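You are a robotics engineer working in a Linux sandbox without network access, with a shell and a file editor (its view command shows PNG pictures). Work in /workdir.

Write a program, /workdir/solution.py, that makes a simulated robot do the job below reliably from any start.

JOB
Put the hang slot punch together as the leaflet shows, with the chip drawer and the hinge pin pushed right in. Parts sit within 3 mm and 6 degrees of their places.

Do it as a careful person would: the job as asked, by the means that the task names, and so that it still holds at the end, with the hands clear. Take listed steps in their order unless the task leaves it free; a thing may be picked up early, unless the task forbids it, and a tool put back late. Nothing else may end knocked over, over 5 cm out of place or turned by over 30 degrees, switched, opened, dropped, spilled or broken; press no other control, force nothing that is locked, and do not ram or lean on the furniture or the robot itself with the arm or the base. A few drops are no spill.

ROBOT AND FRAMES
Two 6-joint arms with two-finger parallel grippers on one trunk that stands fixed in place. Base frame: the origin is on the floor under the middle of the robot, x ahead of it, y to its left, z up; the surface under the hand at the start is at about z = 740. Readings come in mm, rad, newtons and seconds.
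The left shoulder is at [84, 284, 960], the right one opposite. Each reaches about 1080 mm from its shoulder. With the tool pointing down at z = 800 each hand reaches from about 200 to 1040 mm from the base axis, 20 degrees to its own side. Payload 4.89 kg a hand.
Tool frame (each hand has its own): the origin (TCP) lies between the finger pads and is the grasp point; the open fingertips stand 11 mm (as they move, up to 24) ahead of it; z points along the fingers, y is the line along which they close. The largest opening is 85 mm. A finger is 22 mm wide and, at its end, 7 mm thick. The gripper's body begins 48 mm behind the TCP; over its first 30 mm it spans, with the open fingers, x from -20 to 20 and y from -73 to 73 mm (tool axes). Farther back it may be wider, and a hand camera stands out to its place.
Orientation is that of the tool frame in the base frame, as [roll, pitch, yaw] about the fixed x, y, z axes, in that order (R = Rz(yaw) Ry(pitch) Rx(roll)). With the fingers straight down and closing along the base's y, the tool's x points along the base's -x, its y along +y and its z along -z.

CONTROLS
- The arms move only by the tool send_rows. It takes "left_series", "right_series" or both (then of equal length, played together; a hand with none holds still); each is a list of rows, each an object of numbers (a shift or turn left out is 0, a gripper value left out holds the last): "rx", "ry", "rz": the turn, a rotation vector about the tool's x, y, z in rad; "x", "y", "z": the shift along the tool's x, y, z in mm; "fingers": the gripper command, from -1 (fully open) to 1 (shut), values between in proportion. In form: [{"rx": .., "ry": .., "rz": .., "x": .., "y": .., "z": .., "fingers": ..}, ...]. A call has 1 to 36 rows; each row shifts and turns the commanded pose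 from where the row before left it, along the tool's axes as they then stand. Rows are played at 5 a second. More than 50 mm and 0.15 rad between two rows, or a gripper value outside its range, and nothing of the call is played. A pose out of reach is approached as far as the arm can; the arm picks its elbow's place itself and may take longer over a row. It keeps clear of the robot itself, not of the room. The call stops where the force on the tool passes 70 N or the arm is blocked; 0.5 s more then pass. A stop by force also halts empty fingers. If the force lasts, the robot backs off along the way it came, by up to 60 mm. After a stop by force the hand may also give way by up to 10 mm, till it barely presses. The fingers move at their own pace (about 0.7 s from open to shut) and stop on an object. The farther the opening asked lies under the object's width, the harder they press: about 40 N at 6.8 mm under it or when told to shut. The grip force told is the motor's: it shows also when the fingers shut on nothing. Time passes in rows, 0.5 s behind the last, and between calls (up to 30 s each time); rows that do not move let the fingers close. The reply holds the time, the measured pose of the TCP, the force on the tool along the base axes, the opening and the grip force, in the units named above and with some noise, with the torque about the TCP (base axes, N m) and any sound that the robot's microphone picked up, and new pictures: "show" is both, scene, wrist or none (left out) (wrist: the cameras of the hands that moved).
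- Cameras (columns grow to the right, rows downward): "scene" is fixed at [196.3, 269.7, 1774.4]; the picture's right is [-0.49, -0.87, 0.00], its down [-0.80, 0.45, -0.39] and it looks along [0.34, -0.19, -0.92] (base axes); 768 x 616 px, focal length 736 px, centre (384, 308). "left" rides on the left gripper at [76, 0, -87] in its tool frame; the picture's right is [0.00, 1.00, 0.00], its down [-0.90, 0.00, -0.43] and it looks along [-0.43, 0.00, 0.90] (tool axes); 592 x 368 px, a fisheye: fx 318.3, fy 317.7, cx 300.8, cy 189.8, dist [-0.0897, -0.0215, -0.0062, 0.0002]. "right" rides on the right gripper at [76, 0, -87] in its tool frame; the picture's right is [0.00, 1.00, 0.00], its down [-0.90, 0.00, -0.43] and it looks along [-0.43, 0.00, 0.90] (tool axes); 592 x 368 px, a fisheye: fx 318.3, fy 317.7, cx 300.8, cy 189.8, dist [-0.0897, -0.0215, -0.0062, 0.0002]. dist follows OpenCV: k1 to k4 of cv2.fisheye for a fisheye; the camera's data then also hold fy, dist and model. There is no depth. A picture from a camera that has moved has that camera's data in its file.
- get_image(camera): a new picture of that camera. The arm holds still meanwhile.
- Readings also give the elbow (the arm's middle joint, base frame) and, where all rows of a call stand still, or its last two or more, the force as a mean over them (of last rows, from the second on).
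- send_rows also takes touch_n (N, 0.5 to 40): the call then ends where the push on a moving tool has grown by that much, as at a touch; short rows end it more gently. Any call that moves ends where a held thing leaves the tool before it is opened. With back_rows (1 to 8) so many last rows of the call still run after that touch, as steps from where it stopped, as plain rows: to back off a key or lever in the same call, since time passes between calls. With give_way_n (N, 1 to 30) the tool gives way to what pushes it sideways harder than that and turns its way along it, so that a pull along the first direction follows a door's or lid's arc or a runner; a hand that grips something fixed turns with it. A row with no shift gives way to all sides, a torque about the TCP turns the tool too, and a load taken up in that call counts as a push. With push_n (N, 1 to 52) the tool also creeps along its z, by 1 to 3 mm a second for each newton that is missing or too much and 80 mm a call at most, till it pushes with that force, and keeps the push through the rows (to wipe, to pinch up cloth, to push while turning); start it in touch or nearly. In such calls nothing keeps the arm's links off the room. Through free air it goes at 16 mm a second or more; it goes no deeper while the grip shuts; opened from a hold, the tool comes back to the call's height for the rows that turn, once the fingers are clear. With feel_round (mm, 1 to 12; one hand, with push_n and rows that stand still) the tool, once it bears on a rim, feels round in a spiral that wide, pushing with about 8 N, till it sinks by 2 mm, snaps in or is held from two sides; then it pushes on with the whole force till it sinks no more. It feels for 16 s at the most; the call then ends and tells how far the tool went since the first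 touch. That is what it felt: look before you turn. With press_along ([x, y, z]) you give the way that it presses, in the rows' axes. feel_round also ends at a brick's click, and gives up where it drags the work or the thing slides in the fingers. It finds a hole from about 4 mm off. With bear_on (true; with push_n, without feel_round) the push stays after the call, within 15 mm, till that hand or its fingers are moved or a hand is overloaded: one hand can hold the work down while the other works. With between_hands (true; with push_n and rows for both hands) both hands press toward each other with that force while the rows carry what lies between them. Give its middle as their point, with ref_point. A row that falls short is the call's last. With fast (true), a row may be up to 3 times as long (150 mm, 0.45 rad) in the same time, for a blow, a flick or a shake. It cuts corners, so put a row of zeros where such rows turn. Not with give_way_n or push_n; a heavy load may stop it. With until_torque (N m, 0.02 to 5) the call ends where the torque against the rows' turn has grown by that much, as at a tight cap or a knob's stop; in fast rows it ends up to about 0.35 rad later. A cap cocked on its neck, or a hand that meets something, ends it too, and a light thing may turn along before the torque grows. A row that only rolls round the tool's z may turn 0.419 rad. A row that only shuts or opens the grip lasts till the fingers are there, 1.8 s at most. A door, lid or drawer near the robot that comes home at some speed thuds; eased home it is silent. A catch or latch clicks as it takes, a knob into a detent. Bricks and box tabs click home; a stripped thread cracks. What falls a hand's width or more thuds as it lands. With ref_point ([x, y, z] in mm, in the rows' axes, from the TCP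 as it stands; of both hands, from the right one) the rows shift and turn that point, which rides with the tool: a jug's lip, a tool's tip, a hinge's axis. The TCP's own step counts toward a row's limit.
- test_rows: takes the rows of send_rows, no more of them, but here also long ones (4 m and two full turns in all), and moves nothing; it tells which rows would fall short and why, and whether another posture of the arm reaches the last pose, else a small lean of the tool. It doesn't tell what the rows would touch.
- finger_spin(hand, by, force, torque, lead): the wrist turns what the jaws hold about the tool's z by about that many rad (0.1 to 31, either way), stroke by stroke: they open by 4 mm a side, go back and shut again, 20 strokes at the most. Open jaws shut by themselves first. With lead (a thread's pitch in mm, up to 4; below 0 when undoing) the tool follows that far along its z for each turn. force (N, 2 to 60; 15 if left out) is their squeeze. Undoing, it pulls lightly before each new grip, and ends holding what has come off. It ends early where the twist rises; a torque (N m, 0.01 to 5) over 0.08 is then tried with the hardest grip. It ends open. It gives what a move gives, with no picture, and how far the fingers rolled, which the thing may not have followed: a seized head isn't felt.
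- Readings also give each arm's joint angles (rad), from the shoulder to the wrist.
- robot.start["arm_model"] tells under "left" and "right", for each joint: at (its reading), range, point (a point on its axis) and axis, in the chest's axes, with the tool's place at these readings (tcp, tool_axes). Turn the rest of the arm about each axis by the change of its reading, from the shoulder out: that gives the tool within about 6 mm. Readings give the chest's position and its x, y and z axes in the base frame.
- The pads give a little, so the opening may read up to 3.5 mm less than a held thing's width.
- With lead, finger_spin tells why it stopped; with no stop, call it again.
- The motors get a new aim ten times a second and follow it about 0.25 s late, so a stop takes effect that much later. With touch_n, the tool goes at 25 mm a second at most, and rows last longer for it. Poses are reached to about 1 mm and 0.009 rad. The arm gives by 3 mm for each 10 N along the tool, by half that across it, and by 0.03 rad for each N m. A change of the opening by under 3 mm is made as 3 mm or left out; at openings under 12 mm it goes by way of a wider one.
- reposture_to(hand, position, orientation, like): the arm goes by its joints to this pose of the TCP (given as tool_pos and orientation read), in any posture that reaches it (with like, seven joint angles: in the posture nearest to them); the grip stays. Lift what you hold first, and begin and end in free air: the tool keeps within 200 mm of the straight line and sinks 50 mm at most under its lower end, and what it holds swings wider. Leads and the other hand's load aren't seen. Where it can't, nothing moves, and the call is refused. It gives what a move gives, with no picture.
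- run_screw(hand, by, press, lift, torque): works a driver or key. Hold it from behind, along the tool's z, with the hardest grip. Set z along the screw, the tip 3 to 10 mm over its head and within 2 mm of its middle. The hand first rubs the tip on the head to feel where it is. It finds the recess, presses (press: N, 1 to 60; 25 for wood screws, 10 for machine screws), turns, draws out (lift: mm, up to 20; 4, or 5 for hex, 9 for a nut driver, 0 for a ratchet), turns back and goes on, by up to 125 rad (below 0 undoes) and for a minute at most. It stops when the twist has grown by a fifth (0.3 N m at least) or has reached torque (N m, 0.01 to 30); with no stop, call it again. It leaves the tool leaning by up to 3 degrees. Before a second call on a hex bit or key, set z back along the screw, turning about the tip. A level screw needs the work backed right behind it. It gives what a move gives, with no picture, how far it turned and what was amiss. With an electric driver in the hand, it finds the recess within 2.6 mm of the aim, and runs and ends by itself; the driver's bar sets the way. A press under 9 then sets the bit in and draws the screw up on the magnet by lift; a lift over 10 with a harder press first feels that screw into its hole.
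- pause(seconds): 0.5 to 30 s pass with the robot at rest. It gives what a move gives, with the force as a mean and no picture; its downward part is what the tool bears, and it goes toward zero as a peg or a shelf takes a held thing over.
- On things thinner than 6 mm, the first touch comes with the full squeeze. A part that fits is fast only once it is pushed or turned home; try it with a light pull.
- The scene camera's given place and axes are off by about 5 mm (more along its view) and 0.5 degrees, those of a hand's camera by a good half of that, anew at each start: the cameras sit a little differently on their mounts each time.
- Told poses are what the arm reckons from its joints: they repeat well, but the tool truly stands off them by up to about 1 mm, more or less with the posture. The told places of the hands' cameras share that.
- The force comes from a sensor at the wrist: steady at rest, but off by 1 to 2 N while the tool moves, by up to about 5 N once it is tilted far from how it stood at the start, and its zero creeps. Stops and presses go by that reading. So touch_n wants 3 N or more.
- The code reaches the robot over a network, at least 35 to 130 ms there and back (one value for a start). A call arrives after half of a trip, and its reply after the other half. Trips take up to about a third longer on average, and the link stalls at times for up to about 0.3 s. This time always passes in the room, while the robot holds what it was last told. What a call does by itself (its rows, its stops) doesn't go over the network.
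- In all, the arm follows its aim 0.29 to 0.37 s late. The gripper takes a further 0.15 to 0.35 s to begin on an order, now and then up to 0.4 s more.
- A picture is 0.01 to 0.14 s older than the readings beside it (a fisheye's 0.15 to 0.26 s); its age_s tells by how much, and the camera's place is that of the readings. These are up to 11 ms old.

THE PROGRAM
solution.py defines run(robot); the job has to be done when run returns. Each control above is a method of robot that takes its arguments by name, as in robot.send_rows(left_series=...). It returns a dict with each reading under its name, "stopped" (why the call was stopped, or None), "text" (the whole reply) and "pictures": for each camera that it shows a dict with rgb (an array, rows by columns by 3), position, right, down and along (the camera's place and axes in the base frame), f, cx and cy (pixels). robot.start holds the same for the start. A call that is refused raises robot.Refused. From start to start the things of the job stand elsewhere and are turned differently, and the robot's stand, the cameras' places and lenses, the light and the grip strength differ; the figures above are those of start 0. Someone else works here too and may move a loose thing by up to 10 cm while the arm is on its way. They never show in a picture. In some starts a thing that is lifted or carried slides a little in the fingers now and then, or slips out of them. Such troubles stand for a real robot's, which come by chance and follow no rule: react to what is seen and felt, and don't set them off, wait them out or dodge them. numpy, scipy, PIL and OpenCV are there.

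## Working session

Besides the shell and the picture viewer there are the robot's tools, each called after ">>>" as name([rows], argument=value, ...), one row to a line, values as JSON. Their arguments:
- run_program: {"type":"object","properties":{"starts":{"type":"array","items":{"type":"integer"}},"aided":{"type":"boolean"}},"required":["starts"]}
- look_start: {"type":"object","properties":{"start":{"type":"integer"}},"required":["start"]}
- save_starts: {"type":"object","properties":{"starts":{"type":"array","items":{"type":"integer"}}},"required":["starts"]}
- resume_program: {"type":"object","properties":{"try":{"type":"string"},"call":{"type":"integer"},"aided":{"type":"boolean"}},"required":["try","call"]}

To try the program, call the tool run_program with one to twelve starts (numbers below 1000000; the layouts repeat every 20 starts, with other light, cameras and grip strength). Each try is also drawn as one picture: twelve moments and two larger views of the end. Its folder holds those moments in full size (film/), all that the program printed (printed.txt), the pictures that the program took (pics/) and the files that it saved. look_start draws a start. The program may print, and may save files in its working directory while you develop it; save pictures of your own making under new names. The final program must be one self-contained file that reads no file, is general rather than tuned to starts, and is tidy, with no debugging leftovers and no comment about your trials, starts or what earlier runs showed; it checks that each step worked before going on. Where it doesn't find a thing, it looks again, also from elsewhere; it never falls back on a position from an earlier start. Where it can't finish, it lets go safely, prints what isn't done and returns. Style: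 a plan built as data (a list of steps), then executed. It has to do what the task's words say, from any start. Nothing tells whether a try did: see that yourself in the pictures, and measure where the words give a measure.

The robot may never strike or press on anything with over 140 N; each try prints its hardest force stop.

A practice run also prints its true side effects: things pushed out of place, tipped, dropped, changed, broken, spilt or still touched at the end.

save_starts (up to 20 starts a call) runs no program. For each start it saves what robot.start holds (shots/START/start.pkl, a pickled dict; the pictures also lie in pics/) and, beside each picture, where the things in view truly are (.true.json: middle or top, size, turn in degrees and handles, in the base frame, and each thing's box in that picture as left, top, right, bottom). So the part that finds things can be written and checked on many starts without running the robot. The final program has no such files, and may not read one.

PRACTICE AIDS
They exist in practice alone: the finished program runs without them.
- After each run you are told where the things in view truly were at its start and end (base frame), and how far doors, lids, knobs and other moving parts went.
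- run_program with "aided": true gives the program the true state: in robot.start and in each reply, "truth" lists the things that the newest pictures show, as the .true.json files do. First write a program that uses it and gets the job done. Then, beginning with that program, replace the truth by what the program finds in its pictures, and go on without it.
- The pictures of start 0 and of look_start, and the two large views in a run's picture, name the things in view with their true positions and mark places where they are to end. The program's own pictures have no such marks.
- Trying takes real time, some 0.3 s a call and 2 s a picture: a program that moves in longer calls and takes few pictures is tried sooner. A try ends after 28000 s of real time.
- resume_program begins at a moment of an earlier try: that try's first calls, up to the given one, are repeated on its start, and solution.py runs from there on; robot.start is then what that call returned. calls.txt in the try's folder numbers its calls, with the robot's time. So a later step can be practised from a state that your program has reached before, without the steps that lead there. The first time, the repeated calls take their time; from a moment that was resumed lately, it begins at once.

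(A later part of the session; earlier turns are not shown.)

```bash
cd /workdir && cat src/p7_search.py src/p4_arm.py
```

```text
# ------------------------------------------------------------------------------ finding parts

CELL = 2.0              # of the maps in which parts stand out from mat and table
ROUGH_SLACK = (20, 20, 0.7, 0.04, 0.04, 0.3)
WIRE_SPARKLE = 0.03     # bare wire sparkles at least this much
SURE_FIT = 0.5          # a close look that scores this much has found the part
HEAD_START = 0.17       # for a part in the body, which hides much of it
CLOSE_YAWS = ((-50, 50), (-75, 15), (-15, 75))
SWEEPS = (              # wide views of each half of the table: x and y on the mat, the hand's yaw and lean
    ((-90, 30, 0, 15), (0, 60, 90, 15), (0, 230, 90, 15), (0, 400, 90, 15)),
    ((-60, 90, 0, 15), (80, 110, 0, 5), (80, 350, 0, 5), (-70, 370, 0, 15)))


class Search:
    """Looks for one part in given views, among the things that are known."""

    def __init__(self, bench, part, views):
        self.bench, self.part, self.views = bench, part, views
        self.known = bench.known(but=part)
        self.fixed = [bench.room] + [thing for thing in self.known if thing not in bench.loose()]

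    @cached_property
    def novelties(self):
        return [view.novelty(self.known) for view in self.views]

    def proposals(self, spot, spread):
        """Poses near the spot: on the mat or the table, or on what stands there."""
        bench, shape, floors = self.bench, self.part.shape, set()
        for thing in (bench.room, *self.known):
            for corners in (apply(thing.world, solid) for solid in thing.shape.solids):
                if norm(spot[:2] - spot[:2].clip(corners.min(0)[:2], corners.max(0)[:2])) < 0.7 * shape.radius:
                    floors.add(round(corners[:, 2].max()))
        deep_on_mat = (abs(apply(inv(bench.mat.T), spot)[:2]) < MAT_HALF - 0.5 * shape.radius).all()
        floors = [z for z in floors if bench.floor - (3 if deep_on_mat else 9) < z < bench.floor + TRAVEL_HEIGHT]
        guesses = [guess for z in floors for guess in
                   propose(shape, self.part.stances, self.views, self.novelties, np.r_[spot[:2], z], spread)]
        return [replace(guess, score=guess.score * self.plausible(guess.T, 4))
                for guess in sorted(guesses, key=lambda g: -g.score)[:90]]

    def plausible(self, T, tolerance):
        """1 if the part rests on something at pose T; less the more it floats, or sinks into something."""
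        shape = self.part.shape
        points = apply(T, np.vstack([shape.points[::3], shape.corners]))
        floats = min(thing.distances(points).min() for thing in (self.bench.room, *self.known))
        sinks = max(max(-thing.distances(points).min(), (shape.cores - thing.distances(apply(T, shape.middles))).max())
                    for thing in self.fixed)
        return max(0.3, 1 - 0.12 * max(0, floats - tolerance, sinks - tolerance))

    @cached_property
    def sparkles(self):
        return [view.sparkle(self.bench.upstanding(but=self.part)) for view in self.views]

    def rating(self):
        """How well all the views bear out the part where a fit has just left it."""
        part = self.part
        score = (part.score + part.scores.min()) / 2
        if part.kind.sparkle:
            least = min(cv2.mean(sparkle, cv2.erode(view.silhouette([part]), np.ones((2, 2), np.uint8)))[0]
                        for view, sparkle in zip(self.views, self.sparkles))
            score *= min(1, least / part.kind.sparkle)
        return score

    def fitted(self, guess, slack, scatter=0):
        """The guess after a fit, which leaves the part at that pose. With `scatter`, poses round it are tried too."""
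        part, slack = self.part, np.minimum(self.part.kind.slack, slack)
        for view in self.views:
            view.shake.T = view.shake.prior
        part.lay(guess.T, slack)
        if scatter:
            spans = np.minimum(slack, scatter * np.array([*[0.3 * part.shape.radius] * 2, 9, 0.15, 0.15, 0.1]))
            refit(part, part.parent, spans, self.views, self.known)
        else:
            fit([part], self.views, (7, 5) + FINE if part.shape.radius > 20 else FINE, self.known)
        return Guess(self.rating() * self.plausible(part.world, 2) - 0.03 * guess.unusual, part.world, guess.unusual)

    def best_of(self, guesses, slack, rounds):
        """Fits the guesses, searches round the best few in rounds (how many, how widely), and keeps the very best."""
        guesses = [self.fitted(guess, slack) for guess in guesses]
        for keep, scatter in rounds:
            guesses += [self.fitted(guess, slack, scatter)
                        for guess in best_guesses(guesses, keep) if guess.score > 0.5 * GOOD_FIT]
        return self.fitted(best_guesses(guesses, 1)[0], slack)

    def near(self, spot, spread, hints=()):
        """Leaves the part at the pose near the spot that fits best."""
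        count = len(self.part.stances)
        guesses = best_guesses(self.proposals(spot, spread), 4 + count) + [Guess(0, T) for T in hints]
        return self.best_of(guesses, np.inf, ((2 + count // 3, 1), (3, 0.35)))

    def on_track(self, places):
        """Leaves the part where it fits best at these places of its way into the body."""
        part, body, guesses = self.part, self.bench.body, []
        frames = free_frames([body], self.views)
        fresh = [frame.T for frame in frames]
        for T, play in places:
            for frame, was in zip(frames, fresh):
                frame.T = was
            part.put(T, play, body)
            score = fit([part, body], self.views, (5,) + FINE, self.known)
            guesses.append((score - 0.06 * (T is not part.track[0][0]), part.T, [frame.T for frame in frames]))
        score, T, poses = max(guesses, key=lambda guess: guess[0])
        print('  track', part.name, np.round([g[0] for g in guesses], 2), to_twist(inv(part.track[0][0]) @ T).round(3))  # debug
        for frame, best in zip(frames, poses):
            frame.T = best
        part.put(T, None, body)
        return Guess(score, part.world)


class Survey:
    """Wide views of the table, in which the parts that are not known stand out."""

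    def __init__(self, bench, views):
        self.bench, self.views, self.known = bench, views, bench.known()
        self.grid = lattice(apply(bench.mat.T, (0, 0, 0)), (188, 590), CELL)

    @cached_property
    def charts(self):
        beyond = (abs(apply(inv(self.bench.mat.T), self.grid)[..., :2]) - MAT_HALF).max(-1)
        return [Chart(view, self.grid, (beyond < -4, beyond > 7), self.known) for view in self.views]

    def guesses(self, part):
        """Poses that the part may have, the best first. Places where it was looked for in vain count less."""
        found = self.patches(part) if part.kind.tint else self.glints(part)
        for guess in found:
            guess.score *= 0.7 ** sum(norm((apply(guess.T, part.shape.centre) - spot)[:2]) < 12 for spot in part.not_at)
        return best_guesses(found, 5)

    def glints(self, part):
        """Where something sparkles from every side."""
        total, count = 0, 0
        for view in self.views:
            pixels = view.project(self.grid + part.shape.centre)
            seen = view.inside(pixels, 0.8) & (view.sample(view.covered(self.known), pixels) == 0)
            total += seen * np.log(view.sample(blur(view.sparkle(self.bench.upstanding()), 2), pixels).clip(1e-4))
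            count += seen
        sparkle = (count > 0) * np.exp(total / np.maximum(count, 1))
        return [Guess(GOOD_FIT * sparkle[place] / WIRE_SPARKLE, shift(self.grid[place]))
                for place in peaks(sparkle, 8, WIRE_SPARKLE / 2, part.shape.radius)]

    def patches(self, part):
        """Where something of the part's size and tint stands out, with the part fitted to it."""
        kind, radius, grid, found = part.kind, part.shape.radius, self.grid, []
        seen = sum(chart.seen for chart in self.charts)
        share = sum(chart.odd * np.exp(-((chart.tint - kind.tint) ** 2).sum(2) / 0.07 ** 2)
                    * (chart.busy if kind.slight else 1) for chart in self.charts) / np.maximum(seen, 1)
        sigma, spread = (2.2, radius + 2) if kind.slight else (radius / CELL / 2.3, 10 + 0.35 * radius)
        blobs = blobness(np.float32(share), sigma)
        for place in peaks(blobs, 8 if kind.slight else 4, 0.2 * blobs.max() + 0.002, 2.5 * sigma):
            spot = grid[place]
            views = sorted(self.views, key=lambda view: angle(spot - view.world[:3, 3], view.world[:3, 2]))
            search = Search(self.bench, part, [view for view in views if view.shows(spot)][:2] or views[:1])
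            guesses = best_guesses(search.proposals(spot, spread), 5)
            guess = search.best_of(guesses, ROUGH_SLACK, () if kind.slight else ((2, 1),))
            inner = np.vstack([(solid + 2 * solid.mean(0)) / 3 for solid in part.shape.solids])
            i, j = np.round((apply(guess.T, inner) - grid[0, 0])[:, :2] / CELL).astype(int).T
            under = j.clip(0, len(grid) - 1), i.clip(0, len(grid[0]) - 1)
            cover = share[under].sum() / max(1, (seen[under] > 0).sum())
            print('      ', part.name, spot.round(), round(float(blobs[place]), 3), apply(guess.T, part.shape.centre).round(), round(guess.score, 2), 'cover', round(float(cover), 2))  # debug
            found.append(replace(guess, score=guess.score * min(1, 0.5 + 1.5 * cover)))
        part.put(None)
        return found


class Finder:
    """Takes the cameras round to find things: roughly in wide views, then exactly in close ones."""

    def __init__(self, bench):
        self.bench = bench

    # ---- mat and body

    @staticmethod
    def overview(picture, height):
        """The scene camera's picture laid out on a level grid of 4 mm: the grid, and the logs of its colours."""
        view, grid = View(picture, Frame(LEVEL)), lattice((500, 50, height), (400, 700), 4)
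        pixels = view.project(grid)
        return grid, *np.moveaxis(np.log(view.sample(view.soft, pixels).clip(0) + 8), -1, 0) * view.inside(pixels)

    def place_mat(self, picture):
        """Places the mat roughly: it is a cool oblong on the warm table."""
        grid, red, _, blue = self.overview(picture, self.bench.floor)
        usual_warmth = np.percentile((red - blue)[red > 0], (15, 85))
        warmth = np.float32((red > 0) * ((red - blue).clip(*usual_warmth) - usual_warmth.mean()))
        size = np.int32(MAT_HALF / 2) + 1
        inner, outer = (cv2.boxFilter(warmth, -1, tuple(s.tolist()), normalize=False) for s in (size, size + 10))
        contrast = (outer - inner) / ((size + 10).prod() - size.prod()) - inner / size.prod()
        margin = np.s_[size[1] // 2:-size[1] // 2, size[0] // 2:-size[0] // 2]
        self.bench.mat.T = shift(grid[margin][peaks(contrast[margin], 1, -np.inf, 1)[0]])

    def scene(self):
        """A picture from above, with both arms drawn back."""
        for arm in self.bench.arms:
            self.bench.park(arm)
        return self.bench.robot.get_image(camera='scene')['pictures']['scene']

    def find_body(self):
        """Looks for the body from above, where it is the green thing on the mat, and then more closely."""
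        bench, body = self.bench, self.bench.body
        grid, red, green, blue = self.overview(self.scene(), bench.floor + 30)
        on_mat = (abs(grid - bench.mat.T[:3, 3])[..., :2] < MAT_HALF).all(-1)
        greenness = np.minimum(*(green - other - np.median((green - other)[on_mat]) for other in (red, blue)))
        spot = grid[peaks(blur(np.float32(on_mat * greenness.clip(0, 0.25) ** 2), 8), 1, -1, 1)[0]] - 30 * Z
        for arm, yaw in ((bench.left, 0), (bench.right, 45), (bench.left, -45)):
            bench.level_body(shift(spot))
            bench.park(bench.other(arm))
            view = bench.look(arm, spot, yaw, 10, 290)
            guesses = propose(body.shape, body.stances, [view], [view.novelty(())], spot, 80)
            body.slack = (20, 20, 8, 0.02, 0.02, 0.3)
            score = best_fit(body, body, [guess.T for guess in best_guesses(guesses, 6)], [view], ROUGH)
            bench.level_body(body.T)
            print('body', spot, to_twist(body.T).round(3), round(score, 2))  # debug
            if score > GOOD_FIT:
                bench.body_known = True
                return
        raise Trouble('the body is not to be seen')

    def fit_mat(self, views):
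        """Fits the mat where it is thought to be, or else round the body, which stands on it."""
        bench, mat = self.bench, self.bench.mat
        was, mat.slack = mat.T, (20, 20, 0.3, 0.001, 0.001, 0.02)
        for mat.prior, span in ((was, 30), (shift(bench.body.T[:3, 3]), 60)):
            refit(mat, mat, (span, span, 0, 0, 0, 0.01), views, bench.known())
            print('mat', to_twist(mat.T).round(3), mat.scores.round(2), round(mat.score, 2))  # debug
            if mat.score > 0.75 * GOOD_FIT:
                return
        mat.T = was
        raise Trouble('the mat is not to be made out')

    # ---- loose parts

    def survey(self, sweep):
        """Looks over the whole table and finds the loose parts anew; gives the views."""
        bench, views = self.bench, []
        for arm in bench.arms[::-1]:
            bench.park(bench.other(arm))
            views += [bench.look(arm, apply(bench.mat.T, (x, arm.side * y, 0)), -arm.side * yaw, lean, 310)
                      for x, y, yaw, lean in sweep]
        self.fit_mat(views)
        self.assign([part for part in bench.parts if not part.fitted], views)
        return views

    def assign(self, parts, views):
        """Gives each part the place that suits it best, the large parts first and the clearest first."""
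        for part in parts:
            part.put(None)
        for kinds in ((DRAWER, DIE, GUIDE, HEAD, LEVER), (PIN,), (SPRING,)):
            survey, group = Survey(self.bench, views), [part for part in parts if part.kind in kinds]
            guesses = {kind: survey.guesses(part) for kind, part in {part.kind: part for part in group}.items()}
            pairs = [(guess, part) for part in group for guess in guesses[part.kind]]
            for guess, part in sorted(pairs, key=lambda pair: -pair[0].score):
                print('   ', part.name, apply(guess.T, part.shape.centre).round(), round(guess.score, 2), 'taken' if self.taken(part, guess.T) else '') if guess.score > 0.3 else 0  # debug
                if part.T is None and guess.score > 0.75 * GOOD_FIT and not self.taken(part, guess.T):
                    part.lay(guess.T)

    def taken(self, part, T):
        """Whether another loose part lies where this one would at pose T."""
        return any(other.distances(apply(T, part.shape.middles)).min() < 3 for other in self.bench.loose(but=part)
                   if part.kind.slight or not other.kind.slight)

    def likely(self, part, views):
        """Where the part seems to be in wide views: scores and spots, the best first."""
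        part.put(None)
        guesses = Survey(self.bench, views).guesses(part)
        print('   likely', [(apply(g.T, part.shape.centre).round().tolist(), round(float(g.score), 2)) for g in guesses])  # debug
        return [(guess.score, apply(guess.T, part.shape.centre)) for guess in guesses
                if guess.score > 0.5 * GOOD_FIT and not self.taken(part, guess.T)]

    def spots(self, part):
        """Where to look for the part: where it was, round about there, and then wherever it seems to be."""
        bench = self.bench
        if part.T is not None:
            part.last_seen = part.centre
            yield part.last_seen
        if part.last_seen is not None:
            spot = np.r_[part.last_seen[:2], bench.floor]
            arm = bench.nearer(spot)
            bench.park(bench.other(arm))
            likely = self.likely(part, [bench.look(arm, spot, yaw, 10, 310) for yaw in (45, -45)])[:3]
            yield from (place for score, place in likely if score > GOOD_FIT)
            if bench.body.distances([spot + 10 * Z])[0] < 50:
                yield apply(bench.body.T @ part.track[0][0], part.shape.centre)
            yield from (place for score, place in likely[:2] if score < GOOD_FIT)
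        part.stances = part.kind.stances
        for sweep in SWEEPS[::-1]:
            yield from (place for _, place in self.likely(part, self.survey(sweep))[:3])
            yield from apply(bench.body.T, [(-32, 0, 25), (45, 0, 55), (5, 35, 25), (5, -35, 25)])

    def locate(self, part, arm=None):
        """Finds the part's exact pose; gives the arm that looked and its views."""
        bench = self.bench
        for count, spot in enumerate(self.spots(part)):
            looker = arm or bench.nearer(spot)
            bench.park(bench.other(looker))
            views = [bench.look(looker, spot, yaw, -5, 180, past=[bench.body])
                     for yaw in CLOSE_YAWS[part.looks % len(CLOSE_YAWS)]]
            part.looks += 1
            score = self.best_pose(part, views, spot)
            print('found', part.name, part.centre.round(1), part.world[2, :3].round(3), round(heading(part.world)), part.scores.round(2), round(score, 2))  # debug
            if score > max(GOOD_FIT, SURE_FIT - 0.015 * count) and not self.taken(part, part.world):
                self.check_neighbours(part, views)
                return looker, views
            part.put(None)
            part.not_at.append(spot)
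        raise Trouble(f'the {part.name} is not to be seen')

    def best_pose(self, part, views, spot):
        """Leaves the part at the pose near the spot that fits best, and gives its score."""
        body, search = self.bench.body, Search(self.bench, part, views)
        places = [(T, play) for T, play in part.track if norm(apply(body.T @ T, part.shape.centre) - spot) < 45]
        entered = Guess(-1, LEVEL)
        if places:
            part.put(None)
            self.bench.track_body(views)
            entered = search.on_track(places)
        free = search.near(spot, 22)
        if entered.score + HEAD_START > free.score:
            part.lay(entered.T, (1, 1, 1, 0.01, 0.01, 0.01))
        return max(entered.score + HEAD_START, free.score)

    def check_neighbours(self, part, views):
        """Makes sure of the loose parts that lie where the fingers may want to go."""
        shakes = [view.shake.T for view in views]
        for other in self.bench.loose(but=part):
            was, spot = other.world, other.centre
            if part.distances(apply(was, other.shape.points)).min() < 35 and all(view.shows(spot) for view in views):
                score = Search(self.bench, other, views).near(spot, 12, [was]).score
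                print('   neighbour', other.name, spot.round(1), other.centre.round(1), round(score, 2))  # debug
                if score < 0.7 * GOOD_FIT:
                    other.lose(spot)
                elif score < 1.2 * GOOD_FIT or self.taken(other, other.world):
                    other.lay(was)
        for view, shake in zip(views, shakes):
            view.shake.T = shake


# -------------------------------------------------------------------------------------- arms

DOWN = pose(np.diag([-1.0, 1.0, -1.0]))
WIDEST = 85.0
LINK_RADII = (85, 85, 75, 62)       # round the elbow and the three wrist joints
LEAST_REACH = 165.0                 # of the wrist, from the axis that the arm stands on


def lean_and_yaw(T):
    """Splits a tool pose into its lean from straight down (a rotation vector) and its yaw."""
    lean = swing(-Z, T[:3, 2])
    return to_twist(lean)[3:], heading(inv(lean) @ T @ DOWN)


def glide(A, B, pace, extra_yaw=0):
    """Evenly spaced tool poses from A (left out) to B."""
    (lean_a, yaw_a), (lean_b, yaw_b) = lean_and_yaw(A), lean_and_yaw(B)
    yaw = (yaw_b - yaw_a + 180) % 360 - 180 + extra_yaw
    n = max(1, math.ceil(max(norm(B[:3, 3] - A[:3, 3]) / pace,
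                             (math.radians(abs(yaw)) + norm(lean_b - lean_a)) / 0.13)))
    return [from_twist(np.r_[A[:3, 3] + s * (B[:3, 3] - A[:3, 3]), lean_a + s * (lean_b - lean_a)])
            @ turn(Z, yaw_a + s * yaw) @ DOWN for s in np.arange(1, n + 1) / n]


def rows_along(poses):
    return [dict(zip(('x', 'y', 'z', 'rx', 'ry', 'rz'), to_twist(inv(a) @ b).tolist()))
            for a, b in zip(poses, poses[1:])]


class Arm:
    """One arm with its gripper and camera, driven by absolute tool poses."""

    def __init__(self, robot, readings, name):
        self.robot, self.readings, self.name = robot, readings, name
        self.side = 1 if name == 'left' else -1
        model = robot.start['arm_model'][name]
        chest = pose(np.array(readings['chest axes']).T, readings['chest position'])
        self.moving = [i for i, (low, high) in enumerate(model['range']) if high > low]
        self.zero, self.limits = np.array(model['at'])[self.moving], np.array(model['range'])[self.moving]
        self.pivots = apply(chest, model['point'])[self.moving]
        self.axes = np.array(model['axis'])[self.moving] @ chest[:3, :3].T
        self.home = self.aim = self.tool
        self.hand, self.mount = Frame(self.tool), Frame(np.eye(4))

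    @property
    def tool(self):
        R = Rotation.from_euler('xyz', self.readings[self.name + '_orientation']).as_matrix()
        return pose(R, self.readings[self.name + '_tool_pos'])

    @property
    def opening(self):
        return self.readings[self.name + '_grip_width']

    @property
    def force(self):
        return np.array(self.readings[self.name + '_wrist_force'])

    @property
    def gripper(self):
        return Frame(self.tool, shape=gripper_shape(round(self.opening)))

    def chain(self, joints):
        """The joints' pivots and axes, and the tool's pose, at these joint angles."""
        M, pivots, axes = np.eye(4), [], []
        for pivot, axis, q in zip(self.pivots, self.axes, joints - self.zero):
            pivots.append(apply(M, pivot))
            axes.append(M[:3, :3] @ axis)
            M = M @ placed(turn(axis, math.degrees(q)), pivot, pivot)
        return np.array(pivots), np.array(axes), M @ self.home

    def solve(self, T, joints):
        """Joint angles near `joints` that give tool pose T, or None."""
        for _ in range(25):
            pivots, axes, M = self.chain(joints)
            error = np.r_[(T[:3, 3] - M[:3, 3]) / 300, to_twist(T @ inv(M))[3:]]
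            if norm(error) < 0.005:
                return joints
            J = np.c_[cross(axes, M[:3, 3] - pivots) / 300, axes].T
            step = J.T @ np.linalg.solve(J @ J.T + 1e-4 * np.eye(6), error)
            joints = joints + step / max(1, abs(step).max() / 0.5)
        return None

    def within(self, joints, margin):
        return joints is not None and bool(
            ((joints > self.limits[:, 0] + margin) & (joints < self.limits[:, 1] - margin)).all())

    def reaches(self, T, room):
        """Whether the arm gets to T in its usual posture, with play in every joint and its links off the room."""
        joints = self.solve(T, self.zero)
        if joints is None:
            return False
        joints = np.r_[joints[:-1], (joints[-1] + math.pi) % math.tau - math.pi]
        pivots = self.chain(joints)[0]
        return (self.within(joints, np.array([0.1, 0.1, 0.2, 0.1, 0.1, 0.12])) and abs(math.sin(joints[4])) > 0.3
                and norm((pivots[4] - pivots[0])[:2]) > LEAST_REACH and (room.distances(pivots[2:]) > LINK_RADII).all())

    def route(self, targets, pace):
        """Poses through the targets, each time turning the way that the wrist allows."""
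        poses, joints = [self.aim], np.array(self.readings[self.name + '_joint angles'])[self.moving]
        for target in targets:
            for extra_yaw in (0, 360, -360):
                leg, q = glide(poses[-1], target, pace, extra_yaw), joints
                for T in glide(poses[-1], target, 60, extra_yaw):
                    q = self.solve(T, q)
                    if not self.within(q, 0.02):
                        break
                else:
                    poses, joints = poses + leg, q
                    break
            else:
                raise Trouble(f'the {self.name} arm cannot get there')
        return poses

    def allows(self, *targets):
        """Whether the robot, which keeps clear of itself, would take the arm through the targets."""
        with suppress(Trouble, self.robot.Refused):
            poses = self.route(targets, 100)
            some = [poses[round(i)] for i in np.linspace(0, len(poses) - 1, min(len(poses), 37))]
            text = self.robot.test_rows(**{self.name + '_series': rows_along(some)})['text']
            print('   refused', self.name, targets[-1][:3, 3].round(), text[:150]) if 'fall short' in text else 0  # debug
            return 'fall short' not in text
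        return False

    def send(self, rows, **options):
        try:
            reply = self.robot.send_rows(**{self.name + '_series': rows}, **options)
        except self.robot.Refused as refusal:
            raise Trouble(f'a move was refused: {refusal}') from None
        self.readings.update(reply)
        self.hand.T = self.tool
        return reply['stopped']

    def move(self, *targets, pace=40.0, opening=None, **options):
        """Moves through the targets. False if a touch or anything else ended it early."""
        poses = self.route(targets, pace)
        poses.append(poses[-1])
        for first in range(0, len(poses) - 1, 36):
            leg = poses[first:first + 37]
            rows = rows_along(leg)
            if opening is not None:
                rows[0]['fingers'] = 1 - 2 * min(opening, WIDEST) / WIDEST
            stopped = self.send(rows, **options)
            if stopped:
                self.aim = self.nearest_on(leg)
                return False
            self.aim = leg[-1]
        return True

    def nearest_on(self, poses):
        """Where on a path the arm stands, or its own pose if it has left the path."""
        at, best = self.tool[:3, 3], (2.0, self.tool)
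        for A, B in zip(poses, poses[1:]):
            step = B[:3, 3] - A[:3, 3]
            s = np.clip((at - A[:3, 3]) @ step / (step @ step + 1e-9), 0, 1)
            T = A @ from_twist(s * to_twist(inv(A) @ B))
            best = min(best, (apart(T, self.tool, 60), T), key=lambda c: c[0])
        return best[1]

    def go(self, *targets, **options):
        """A move through free air, which has to arrive."""
        for _ in range(3):
            if not self.move(*targets, **options):
                raise Trouble(f'the {self.name} arm was stopped: {self.readings["stopped"]}')
            if apart(self.aim, self.tool, 100) < 3:
                return
            if norm(self.force) > 9:
                raise Trouble(f'the {self.name} hand has met something')
            self.aim, targets = self.tool, targets[-1:]
        raise Trouble(f'the {self.name} arm falls short')

    def settle(self, target, point, across=np.zeros(3)):
        """Works the joints' play out, so that `point` (tool frame) is true across the given direction."""
        self.go(target)
        for tolerance in (0.4, 0.6):
            miss = apply(target, point) - apply(self.tool, point)
            miss -= across * (miss @ across)
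            if norm(miss) < tolerance:
                break
            self.move(shift(0.8 * miss) @ self.aim)

    def grip(self, opening):
        self.send([dict(fingers=1 - 2 * min(opening, WIDEST) / WIDEST)])
```

```bash
cd /workdir && cat src/p3_vision.py src/p6_bench.py
```

```text
# ------------------------------------------------------------------------------------ vision

class Frame:
    """A pose under an optional parent. A fit may adjust it within `slack` (3 mm, 3 rad values)."""

    def __init__(self, T, slack=None, parent=None, shape=None):
        self.T, self.prior, self.slack, self.parent, self.shape = T, T, slack, parent, shape

    @property
    def world(self):
        return self.parent.world @ self.T if self.parent else self.T

    @property
    def centre(self):
        return apply(self.world, self.shape.centre)

    def chain(self):
        return [self] + (self.parent.chain() if self.parent else [])

    def distances(self, points):
        return self.shape.distances(apply(inv(self.world), points))

    def hides(self, points, eye, shrink):
        back = inv(self.world)
        return self.shape.hides(apply(back, points), apply(back, eye), shrink)


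ARM_SLACK = (0.5, 0.5, 0.5, 0.0015, 0.0015, 0.0015)


class View:
    """One picture with its camera. `mount` corrects the told camera pose, `shake` the arm's."""

    def __init__(self, picture, mount, grippers=()):
        axes = np.array([picture['right'], picture['down'], picture['along']], float).T
        self.told = pose(Rotation.from_matrix(axes).as_matrix(), picture['position'])
        self.mount, self.shake, self.grippers = mount, Frame(np.eye(4), ARM_SLACK), list(grippers)
        self.focal = np.array([picture['f'], picture.get('fy', picture['f'])])
        self.middle, self.bend = np.array([picture['cx'], picture['cy']]), picture.get('dist')
        self.rgb = np.ascontiguousarray(picture['rgb'], np.uint8)
        self.size = np.array(self.rgb.shape[1::-1])
        self.soft = blur(np.sqrt(self.rgb.astype(np.float32) * 255), 0.6)
        centre = self.soft[60:-60, 120:-120]
        self.grain = max(1.2, float(np.median(norm(centre[:, 2:] - centre[:, :-2], axis=2))) / 2)

    @property
    def world(self):
        return self.told @ self.mount.T @ self.shake.T

    def project(self, points):
        back = inv(self.world)
        x, y, z = np.tensordot(back[:3, :3], points, (1, -1)) + back[:3, 3].reshape((3,) + (1,) * (np.ndim(points) - 1))
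        if self.bend is None:
            scale = 1 / np.maximum(z, 1e-3)
        else:
            r = np.sqrt(x * x + y * y) + 1e-9
            theta = np.minimum(np.arctan2(r, z), 1.3)
            (k1, k2, k3, k4), t = self.bend, theta * theta
            scale = theta / r * (1 + t * (k1 + t * (k2 + t * (k3 + t * k4))))
        return np.stack([x * scale * self.focal[0] + self.middle[0], y * scale * self.focal[1] + self.middle[1]], -1)

    def inside(self, pixels, field=0.9):
        u, v = pixels[..., 0], pixels[..., 1]
        ok = (u > 4) & (v > 4) & (u < self.size[0] - 5) & (v < self.size[1] - 5)
        return ok & ((u - self.middle[0]) ** 2 + (v - self.middle[1]) ** 2 < (field * self.focal[0]) ** 2)

    def sample(self, image, pixels):
        pixels = pixels.astype(np.float32)
        return cv2.remap(image, pixels[..., 0], pixels[..., 1], cv2.INTER_CUBIC, borderMode=cv2.BORDER_REPLICATE)

    @cached_property
    def field(self):
        return edge_field(self.soft, self.grain)

    def match(self, points, ahead):
        """How well the picture's edges run from each point toward the point just ahead of it."""
        pixels = self.project(points)
        dx, dy = np.moveaxis(self.project(ahead) - pixels, -1, 0)
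        cos, sin = np.moveaxis(self.sample(self.field, pixels), -1, 0)
        return self.inside(pixels) * (cos * (dy * dy - dx * dx) - 2 * sin * dx * dy) / (dx * dx + dy * dy + 1e-12)

    def visible(self, shape, T, blockers=()):
        """The edge samples of a shape at pose T that this camera sees: points and tangents in the world."""
        eye = self.world[:3, 3]
        points, tangents = shape.outline(T, eye)
        rays, keep = (points - eye) / norm(points - eye, axis=1)[:, None], self.inside(self.project(points))
        for other in blockers:
            if norm(cross(other.centre - eye, rays), axis=1).min(initial=np.inf) < other.shape.radius:
                keep[keep] = ~other.hides(points[keep], eye, -1.0 if other in self.grippers else 0.25)
        return points[keep], tangents[keep]

    def silhouette(self, things):
        mask, eye = np.zeros(self.rgb.shape[:2], np.uint8), self.world
        for corners in (apply(thing.world, solid) for thing in things for solid in thing.shape.solids):
            if (apply(inv(eye), corners)[:, 2] > 20).all():
                cv2.fillConvexPoly(mask, cv2.convexHull(np.int32(np.round(self.project(corners)))), 1)
        return mask

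    def covered(self, things=()):
        """A mask of the pixels that show the grippers or these things."""
        return cv2.dilate(self.silhouette([*things, *self.grippers]), np.ones((5, 5), np.uint8))

    def sparkle(self, things):
        """For each pixel, how much fine contrast there is in every direction at once, off these things' edges."""
        grey = np.log(self.soft + 8).mean(2)
        free = cv2.erode(np.float32(self.novelty(things) > 0.9), np.ones((3, 3), np.uint8))
        gx, gy = (free * cv2.Sobel(grey, cv2.CV_32F, *d) / 8 for d in ((1, 0), (0, 1)))
        xx, yy, xy = (blur(product, 1.6) for product in (gx * gx, gy * gy, gx * gy))
        return np.sqrt(np.maximum((xx + yy) / 2 - np.hypot((xx - yy) / 2, xy), 0))

    def shows(self, point):
        pixel = self.project(point)
        return self.inside(pixel) and not self.covered()[int(pixel[1]), int(pixel[0])]

    def novelty(self, things):
        """For each pixel, how much an edge there counts: not at all on the grippers, little on these things' edges."""
        weights = np.ones(self.rgb.shape[:2], np.float32)
        for thing in things:
            points, tangents = self.visible(thing.shape, thing.world, [t for t in things if t is not thing])
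            ends = np.stack([points + k * thing.shape.gap * tangents for k in (-0.6, 0.6)], 1)
            cv2.polylines(weights, np.int32(np.round(self.project(ends))), False, 0.35, 4)
        return weights * (1 - self.covered())

    def edges(self, points, tangents, reach):
        """Looks across each sample for an edge: its normal, distance (px) and weight."""
        pixels = self.project(points)
        along = self.project(points + 0.1 * tangents) - pixels
        along /= norm(along, axis=1)[:, None]
        normals = along[:, ::-1] * (-1, 1)
        steps = np.arange(-reach - 1.5, reach + 1.6, 0.5)
        across = pixels[:, None] + steps[:, None] * normals[:, None]
        profile = sum(self.sample(self.soft, across + k * along[:, None]) for k in (-1, 0, 1)) / 3
        slope, steps = norm(profile[:, 4:] - profile[:, :-4], axis=2) / 2, steps[3:-3]
        before, here, after = slope[:, :-2], slope[:, 1:-1], slope[:, 2:]
        peak = (here >= before) & (here > after) & (here > 1.5 * self.grain)
        best = np.arange(len(points)), (peak * np.sqrt(here) * np.exp(-1.4 * (steps / reach) ** 2)).argmax(1)
        a, b, c = before[best], here[best], after[best]
        offset = steps[best[1]] + 0.25 * (a - c) / np.minimum(a - 2 * b + c, -1e-6)
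        return normals, offset * peak[best], np.minimum(b / (4 * self.grain + 4), 1) * peak[best]


ROUGH, FINE = (9, 7, 5, 4, 3, 2, 2), (4, 3, 2, 2)     # how far (px) each round of a fit looks for an edge
FEWEST = 40                                             # edge samples; seeing fewer counts against a fit


def free_frames(things, views):
    frames = [f for t in things for f in t.chain()] + [f for v in views for f in (v.mount, v.shake)]
    return [f for f in dict.fromkeys(frames) if f.slack is not None]


def fit(things, views, reaches=ROUGH, blockers=()):
    """Adjusts every frame with slack till the things' edges lie on the pictures' edges.

    Leaves in each thing's `score` the share of its visible edges that were found in place,
    and in `scores` that share view by view."""
    free = {f: 6 * i for i, f in enumerate(free_frames(things, views))}
    firmness = np.concatenate([np.array(f.slack, float) ** -2 for f in free])
    for reach in reaches:
        H = np.diag(firmness)
        pull = -firmness * np.concatenate([to_twist(inv(f.prior) @ f.T) for f in free])
        for thing in things:
            found, seen = np.zeros((2, len(views)))
            for k, view in enumerate(views):
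                others = [t for t in dict.fromkeys((*things, *blockers, *view.grippers)) if t is not thing]
                points, tangents = view.visible(thing.shape, thing.world, others)
                if not len(points):
                    continue
                normals, offsets, weights = view.edges(points, tangents, reach)
                found[k], seen[k] = weights @ np.exp(-offsets ** 2), len(points)
                pixels = view.project(points + 0.01 * np.array([0 * X, X, Y, Z])[:, None])
                gain = ((pixels[1:] - pixels[0]) * normals).sum(2).T / 0.01
                links = [(f, f.world, 1) for f in thing.chain()]
                links += [(view.mount, view.told @ view.mount.T, -1), (view.shake, view.world, -1)]
                J = np.zeros((len(points), len(pull)))
                for frame, T, sign in links:
                    if frame in free:
                        g = sign * gain @ T[:3, :3]
                        J[:, free[frame]:free[frame] + 6] = np.c_[g, cross(apply(inv(T), points), g)]
                weights = weights / (1 + (offsets / max(0.6, reach / 3)) ** 2) ** 2
                H += J.T @ (J * weights[:, None])
                pull += J.T @ (weights * offsets)
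            thing.score, thing.scores = found.sum() / max(seen.sum(), FEWEST), found / np.maximum(seen, FEWEST)
        step = np.linalg.solve(H, pull)
        for frame, i in free.items():
            frame.T = frame.T @ from_twist(step[i:i + 6])
    return things[0].score


def best_fit(thing, frame, starts, views, reaches, blockers=()):
    """Fits the thing from several start poses of `frame`, and keeps the best."""
    frames, results = free_frames([thing], views), []
    fresh = [f.T for f in frames]
    for start in starts:
        for f, T in zip(frames, fresh):
            f.T = T
        frame.T = frame.prior = start
        results.append((fit([thing], views, reaches, blockers), thing.scores, start, [f.T for f in frames]))
    thing.score, thing.scores, frame.prior, poses = max(results, key=lambda r: r[0])
    for f, T in zip(frames, poses):
        f.T = T
    return thing.score


def refit(thing, frame, spans, views, blockers=(), keep=3):
    """Fits a thing that may have moved: first searches `frame` over `spans` (3 mm, 3 rad values) for good starts."""
    frame.T = frame.prior
    before, spans, random = frame.world, np.array(spans, float), np.random.default_rng(0)
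    samples = []
    for view in views:
        others = [b for b in (*blockers, *view.grippers) if b is not thing]
        points, tangents = view.visible(thing.shape, thing.world, others)
        if len(points):
            every = 1 + len(points) // 110
            samples.append((view, [apply(inv(before), p[::every]) for p in (points, points + 0.1 * tangents)]))
    twists = random.uniform(-1, 1, (1200, 6)) * spans
    for jitter in (0.2, 0.1, 0.05, 0):
        turns, total = Rotation.from_rotvec(twists[:, 3:]).as_matrix().transpose(0, 2, 1), np.zeros(len(twists))
        for view, pair in samples:
            total += view.match(*(apply(before, p @ turns + twists[:, None, :3]) for p in pair)).sum(1)
        elite = twists[np.argsort(-total)[:50]]
        twists = np.repeat(elite, 10, 0) + random.normal(0, jitter, (500, 6)) * spans
    starts, lever = [np.zeros(6)], np.r_[1, 1, 1, [thing.shape.radius] * 3]
    for twist in elite:
        if len(starts) <= keep and all(norm((twist - other) * lever) > min(2.5, lever[3] / 12) for other in starts):
            starts.append(twist)
    return best_fit(thing, frame, [frame.prior @ from_twist(twist) for twist in starts], views, (5,) + FINE, blockers)


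def lattice(centre, half, cell):
    """A level grid of points round `centre`; rows run along y, columns along x."""
    xs, ys = (np.arange(-int(h / cell), int(h / cell) + 1) * cell for h in half)
    return centre + np.stack([*np.meshgrid(xs, ys), np.zeros((len(ys), len(xs)))], -1)


def edge_field(image, grain):
    """An image's edges, as the cosine and sine of twice the direction across them."""
    image = cv2.medianBlur(image, 3)
    gx, gy = (cv2.Sobel(image, cv2.CV_32F, *d) / 8 for d in ((1, 0), (0, 1)))
    field = np.stack([(gx * gx - gy * gy).sum(2), 2 * (gx * gy).sum(2)], -1)
    field /= ((gx * gx + gy * gy).sum(2) + (3 * grain + 2) ** 2)[..., None]
    return blur(field, 1.5)


@dataclass(eq=False)
class Guess:
    score: float
    T: np.ndarray
    unusual: bool = False


def propose(shape, stances, views, novelties, spot, spread):
    """Poses within `spread` of a spot on the ground, each with how well its outline matches the views."""
    cell = float(np.clip(shape.radius / 28, 0.7, 2.0))
    n, centre, windows, guesses = int(spread / cell), spot + 12 * Z, [], []
    grid = lattice(centre, [1.3 * shape.radius + spread + 12] * 2, cell)
    for view, novelty in zip(views, novelties):
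        pixels = view.project(grid)
        field = edge_field(view.sample(view.soft, pixels), view.grain)
        field *= (view.inside(pixels) * view.sample(novelty, pixels))[..., None]
        windows.append(np.lib.stride_tricks.sliding_window_view(field, (2 * n + 1,) * 2, (0, 1)))
    for stance in stances:
        for yaw in stance.yaws:
            T = placed(turn(Z, yaw) @ stance.pose, shape.centre, centre)
            T[2, 3] += spot[2] - apply(T, shape.corners)[:, 2].min()
            total, count = 0, 0
            for view, window in zip(views, windows):
                eye = view.world[:3, 3]
                points, tangents = shape.outline(T, eye)
                a, b = ((eye + (p - eye) * ((centre[2] - eye[2]) / (p[:, 2:] - eye[2])))[::2, :2]
                        for p in (points, points + tangents))
                twice = 2 * np.arctan2(*(b - a).T[::-1])
                i, j = np.clip(np.round((a - grid[0, 0, :2]) / cell).astype(int) - n, 0, len(window) - 1).T
                total = total - np.tensordot(np.c_[np.cos(twice), np.sin(twice)].astype(np.float32), window[j, i], 2)
                count += len(a)
            j, i = np.unravel_index(total.argmax(), total.shape)
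            guesses.append(Guess(total.max() / count, shift(((i - n) * cell, (j - n) * cell, 0)) @ T, stance.unusual))
    return guesses


def best_guesses(guesses, keep):
    """The best guesses that differ clearly from one another."""
    best = []
    for guess in sorted(guesses, key=lambda g: -g.score):
        if len(best) < keep and all(apart(other.T, guess.T, 30) > 13 for other in best):
            best.append(guess)
    return best


def blur(image, sigma):
    return cv2.GaussianBlur(image, (0, 0), sigma)


class Chart:
    """One view laid out on a grid over the table. For each point: whether it is `seen`, how `odd` it is against
    the even colour of its zone, how `busy` it is, and its `tint` (red and blue over green) against the first zone."""

    def __init__(self, view, grid, zones, things):
        pixels = view.project(grid)
        self.seen = view.inside(pixels, 0.8) & (view.sample(view.covered(things), pixels) == 0)
        self.seen &= (self.seen & zones[0]).sum() > 200
        sharp = np.log(view.sample(view.soft, pixels).clip(0) + 8)
        image, rest, grounds = cv2.medianBlur(sharp, 3), np.zeros_like(sharp), []
        for zone in (self.seen & zone for zone in zones):
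            if zone.sum() > 200:
                grounds.append(np.median(image[zone], 0))
                shade, even = image - grounds[-1], 0
                for sigma, tolerance in ((25, 0.34), (12, 0.17), (8, 0.1)):
                    plain = (zone & (norm(shade - even, axis=2) < tolerance)).astype(np.float32)
                    even = blur(shade * plain[..., None], sigma) / (blur(plain, sigma)[..., None] + 1e-3)
                rest[zone] = (shade - even)[zone]
        grey, image = rest.mean(2), image - (grounds[0] if grounds else 0)
        self.odd = np.clip(np.hypot(grey / 0.08, norm(rest - grey[..., None], axis=2) / 0.035) - 0.6, 0, 1)
        self.busy = np.clip(blur((sharp - blur(sharp, 1.2)).mean(2) ** 2, 1.2) ** 0.5 / 0.04 - 0.5, 0, 1)
        self.tint = image[..., ::2] - image[..., 1:2]


def blobness(image, sigma):
    """How much each place is a round blob of about this size, rather than a strip or an edge."""
    xx, yy, xy = (cv2.Sobel(blur(image, sigma), cv2.CV_32F, *d) / 4 for d in ((2, 0), (0, 2), (1, 1)))
    return -sigma ** 2 * ((xx + yy) / 2 + np.hypot((xx - yy) / 2, xy))


def peaks(image, count, least, spacing):
    """The rows and columns of an image's highest places, at least `spacing` apart."""
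    image, found = image.astype(np.float32), []
    while len(found) < count and image.max() > least:
        found.append(np.unravel_index(image.argmax(), image.shape))
        cv2.circle(image, (int(found[-1][1]), int(found[-1][0])), round(spacing), -1e9, -1)
    return found


# --------------------------------------------------------------------------------- the bench

TABLE_HEIGHT = 740.0
TRAVEL_HEIGHT = 84.0    # above the mat: clear of the finished punch
GOOD_FIT = 0.4


class Bench:
    """The two arms, what is known of the things on the table, and the ways to move and look among them."""

    def __init__(self, robot, parts):
        self.robot, self.readings = robot, dict(robot.start)
        self.left, self.right = self.arms = [Arm(robot, self.readings, name) for name in ('left', 'right')]
        self.body, self.parts = Part(BODY), parts
        self.mat = Frame(None, shape=mat_shape())
        self.rests = Frame(LEVEL, parent=self.mat, shape=mat_shape(rim=False))
        self.room = Frame(LEVEL, parent=self.mat, shape=room_shape())
        self.floor, self.body_known = TABLE_HEIGHT + MAT_THICKNESS, False

    def known(self, but=None):
        return [t for t in (self.body, self.mat, *self.parts) if t.T is not None and t is not but]

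    def upstanding(self, but=None):
        return [self.rests if thing is self.mat else thing for thing in self.known(but)]

    def loose(self, but=None):
        return [part for part in self.parts if part.T is not None and not part.fitted and part is not but]

    def other(self, arm):
        return self.right if arm is self.left else self.left

    def nearer(self, spot):
        return self.left if spot[1] > self.body.centre[1] else self.right

    def clearance(self, tool, opening, things):
        skin = apply(tool, gripper_shape(round(opening)).skin)
        return min(thing.distances(skin).min() for thing in things)

    def way(self, arm, target, load=None):
        """Up, and across above everything on the mat and away from the leaflet, till over the target."""
        points = gripper_shape(0 if load is None else round(arm.opening)).skin
        if load is not None:
            points = np.vstack([points, apply(load.parent.T @ load.T, load.shape.corners)])
        hang = max(-(points @ T[2, :3]).min() for T in [arm.aim, *glide(arm.aim, target, 100)])
        height = self.floor + TRAVEL_HEIGHT + hang
        start, end = (shift(max(0, height - T[2, 3]) * Z) @ T for T in (arm.aim, target))
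        if start[2, 3] > end[2, 3] + 100:
            end = shift((start[2, 3] - end[2, 3]) * Z) @ end
        if angle(start[:3, 0], end[:3, 0]) < 30:
            return start, end
        return start, *(shift(min(0, self.mat.T[0, 3] + 60 - T[0, 3]) * X) @ T for T in (start, end)), end

    def travel(self, arm, target, load=None, opening=None):
        way = self.way(arm, target, load)
        if load is None:
            arm.go(*way, target, pace=45, opening=opening)
        else:
            arm.go(*way, shift(min(25, way[-1][2, 3] - target[2, 3]) * Z) @ target, pace=28)
            arm.go(target, pace=5, touch_n=10)

    def gets_to(self, arm, target, *further):
        """Whether the arm can travel to the target, and go on from there, once the other arm is parked."""
        self.park(self.other(arm))
        return arm.allows(*self.way(arm, target), target, *further)

    def park(self, arm):
        spot = (430, self.mat.T[1, 3] + arm.side * 350, self.floor + 300)
        if norm(arm.aim[:3, 3] - spot) > 5:
            self.travel(arm, shift(spot) @ DOWN)

    def free_spot(self, arm, part):
        """The most open place on the arm's end of the mat."""
        spots = lattice(apply(self.mat.T, (0, arm.side * 250, 0)), (100, 80), 10).reshape(-1, 3)
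        room = np.min([thing.distances(spots + 3 * Z) for thing in self.known(but=part)], 0)
        return spots[np.minimum(room, (MAT_HALF - abs(apply(inv(self.mat.T), spots)[:, :2])).min(1)).argmax()]

    def picture(self, arm, shake=ARM_SLACK):
        view = View(self.robot.get_image(camera=arm.name)['pictures'][arm.name], arm.mount,
                    [a.gripper for a in self.arms])
        view.shake.slack = shake
        return view

    def face(self, arm, target, yaw, lean, distance, past=()):
        """Points the hand camera at the target, from as near the asked pose as is free and sees past these things."""
        ways = []
        for more, share, veer in itertools.product((0, 30, 60, 100, 150), (1, 0.6, 0), (0, 20, -20, 45, -45, 90, -90)):
            R = turn(Z, yaw + veer) @ DOWN @ turn(Y, lean * share)
            tool = placed(R, apply(CAMERA_IN_TOOL, (distance + more) * Z), target)
            hidden = any(thing.hides([target], (tool @ CAMERA_IN_TOOL)[:3, 3], -7)[0] for thing in past)
            ways.append((more + 150 * (1 - share) + 1.5 * abs(veer) + 200 * hidden, tool))
        for _, tool in sorted(ways, key=lambda way: way[0]):
            if (self.clearance(tool, WIDEST, [self.room, self.body]) > 15 and arm.reaches(tool, self.room)
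                    and self.clearance(tool, WIDEST, [self.other(arm).gripper]) > 35):
                if apart(tool, arm.aim, 100) < 8:
                    return
                if arm.allows(*self.way(arm, tool), tool):
                    return self.travel(arm, tool, opening=WIDEST)
        raise Trouble(f'the {arm.name} camera cannot get a view')

    def look(self, arm, *where, past=()):
        self.face(arm, *where, past)
        return self.picture(arm)

    def level_body(self, T):
        self.body.put(placed(turn(Z, heading(T)), (0, 0, 0), (*T[:2, 3], self.floor)), BODY_SLACK)

    def track_body(self, views):
        """Follows the body, which stands loose, in new views."""
        self.level_body(self.body.T)
        if refit(self.body, self.body, (14, 14, 0, 0, 0, 0.14), views, self.known()) < 0.85 * GOOD_FIT:
            self.level_body(self.body.prior)
            self.body_known = False
            raise Trouble('the body is not where it was')

    def calibrate(self, arm):
        """Finds how the hand camera sits on its mount, from four views of the body."""
        body, views, guess = self.body, [], self.body.T
        for yaw, lean in ((0, 0), (0, 28), (-85 * arm.side, -18), (60 * arm.side, 5)):
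            self.face(arm, apply(guess, body.shape.centre), yaw, lean, 190)
            view = self.picture(arm, shake=None)
            body.put(guess, (10, 10, 10, 0.05, 0.05, 0.2))
            refit(body, body, (12, 12, 6, 0, 0, 0.05), [view], self.known())
            view.shake.T, view.shake.slack = inv(view.world) @ guess @ inv(body.T) @ view.world, ARM_SLACK
            views.append(view)
        arm.mount.slack = (2.5, 2.5, 3.5, 0.005, 0.005, 0.005)
        self.level_body(guess)
        fit([body], views, (3,) + FINE, self.known())
        arm.mount.slack = None
        print('mount', arm.name, to_twist(arm.mount.T).round(4), 'body', to_twist(body.T).round(3), body.scores.round(2))  # debug
        if body.scores.min() < GOOD_FIT:
            arm.mount.T = arm.mount.prior
            raise Trouble(f'the {arm.name} camera does not make out the body')
        self.level_body(body.T)
```

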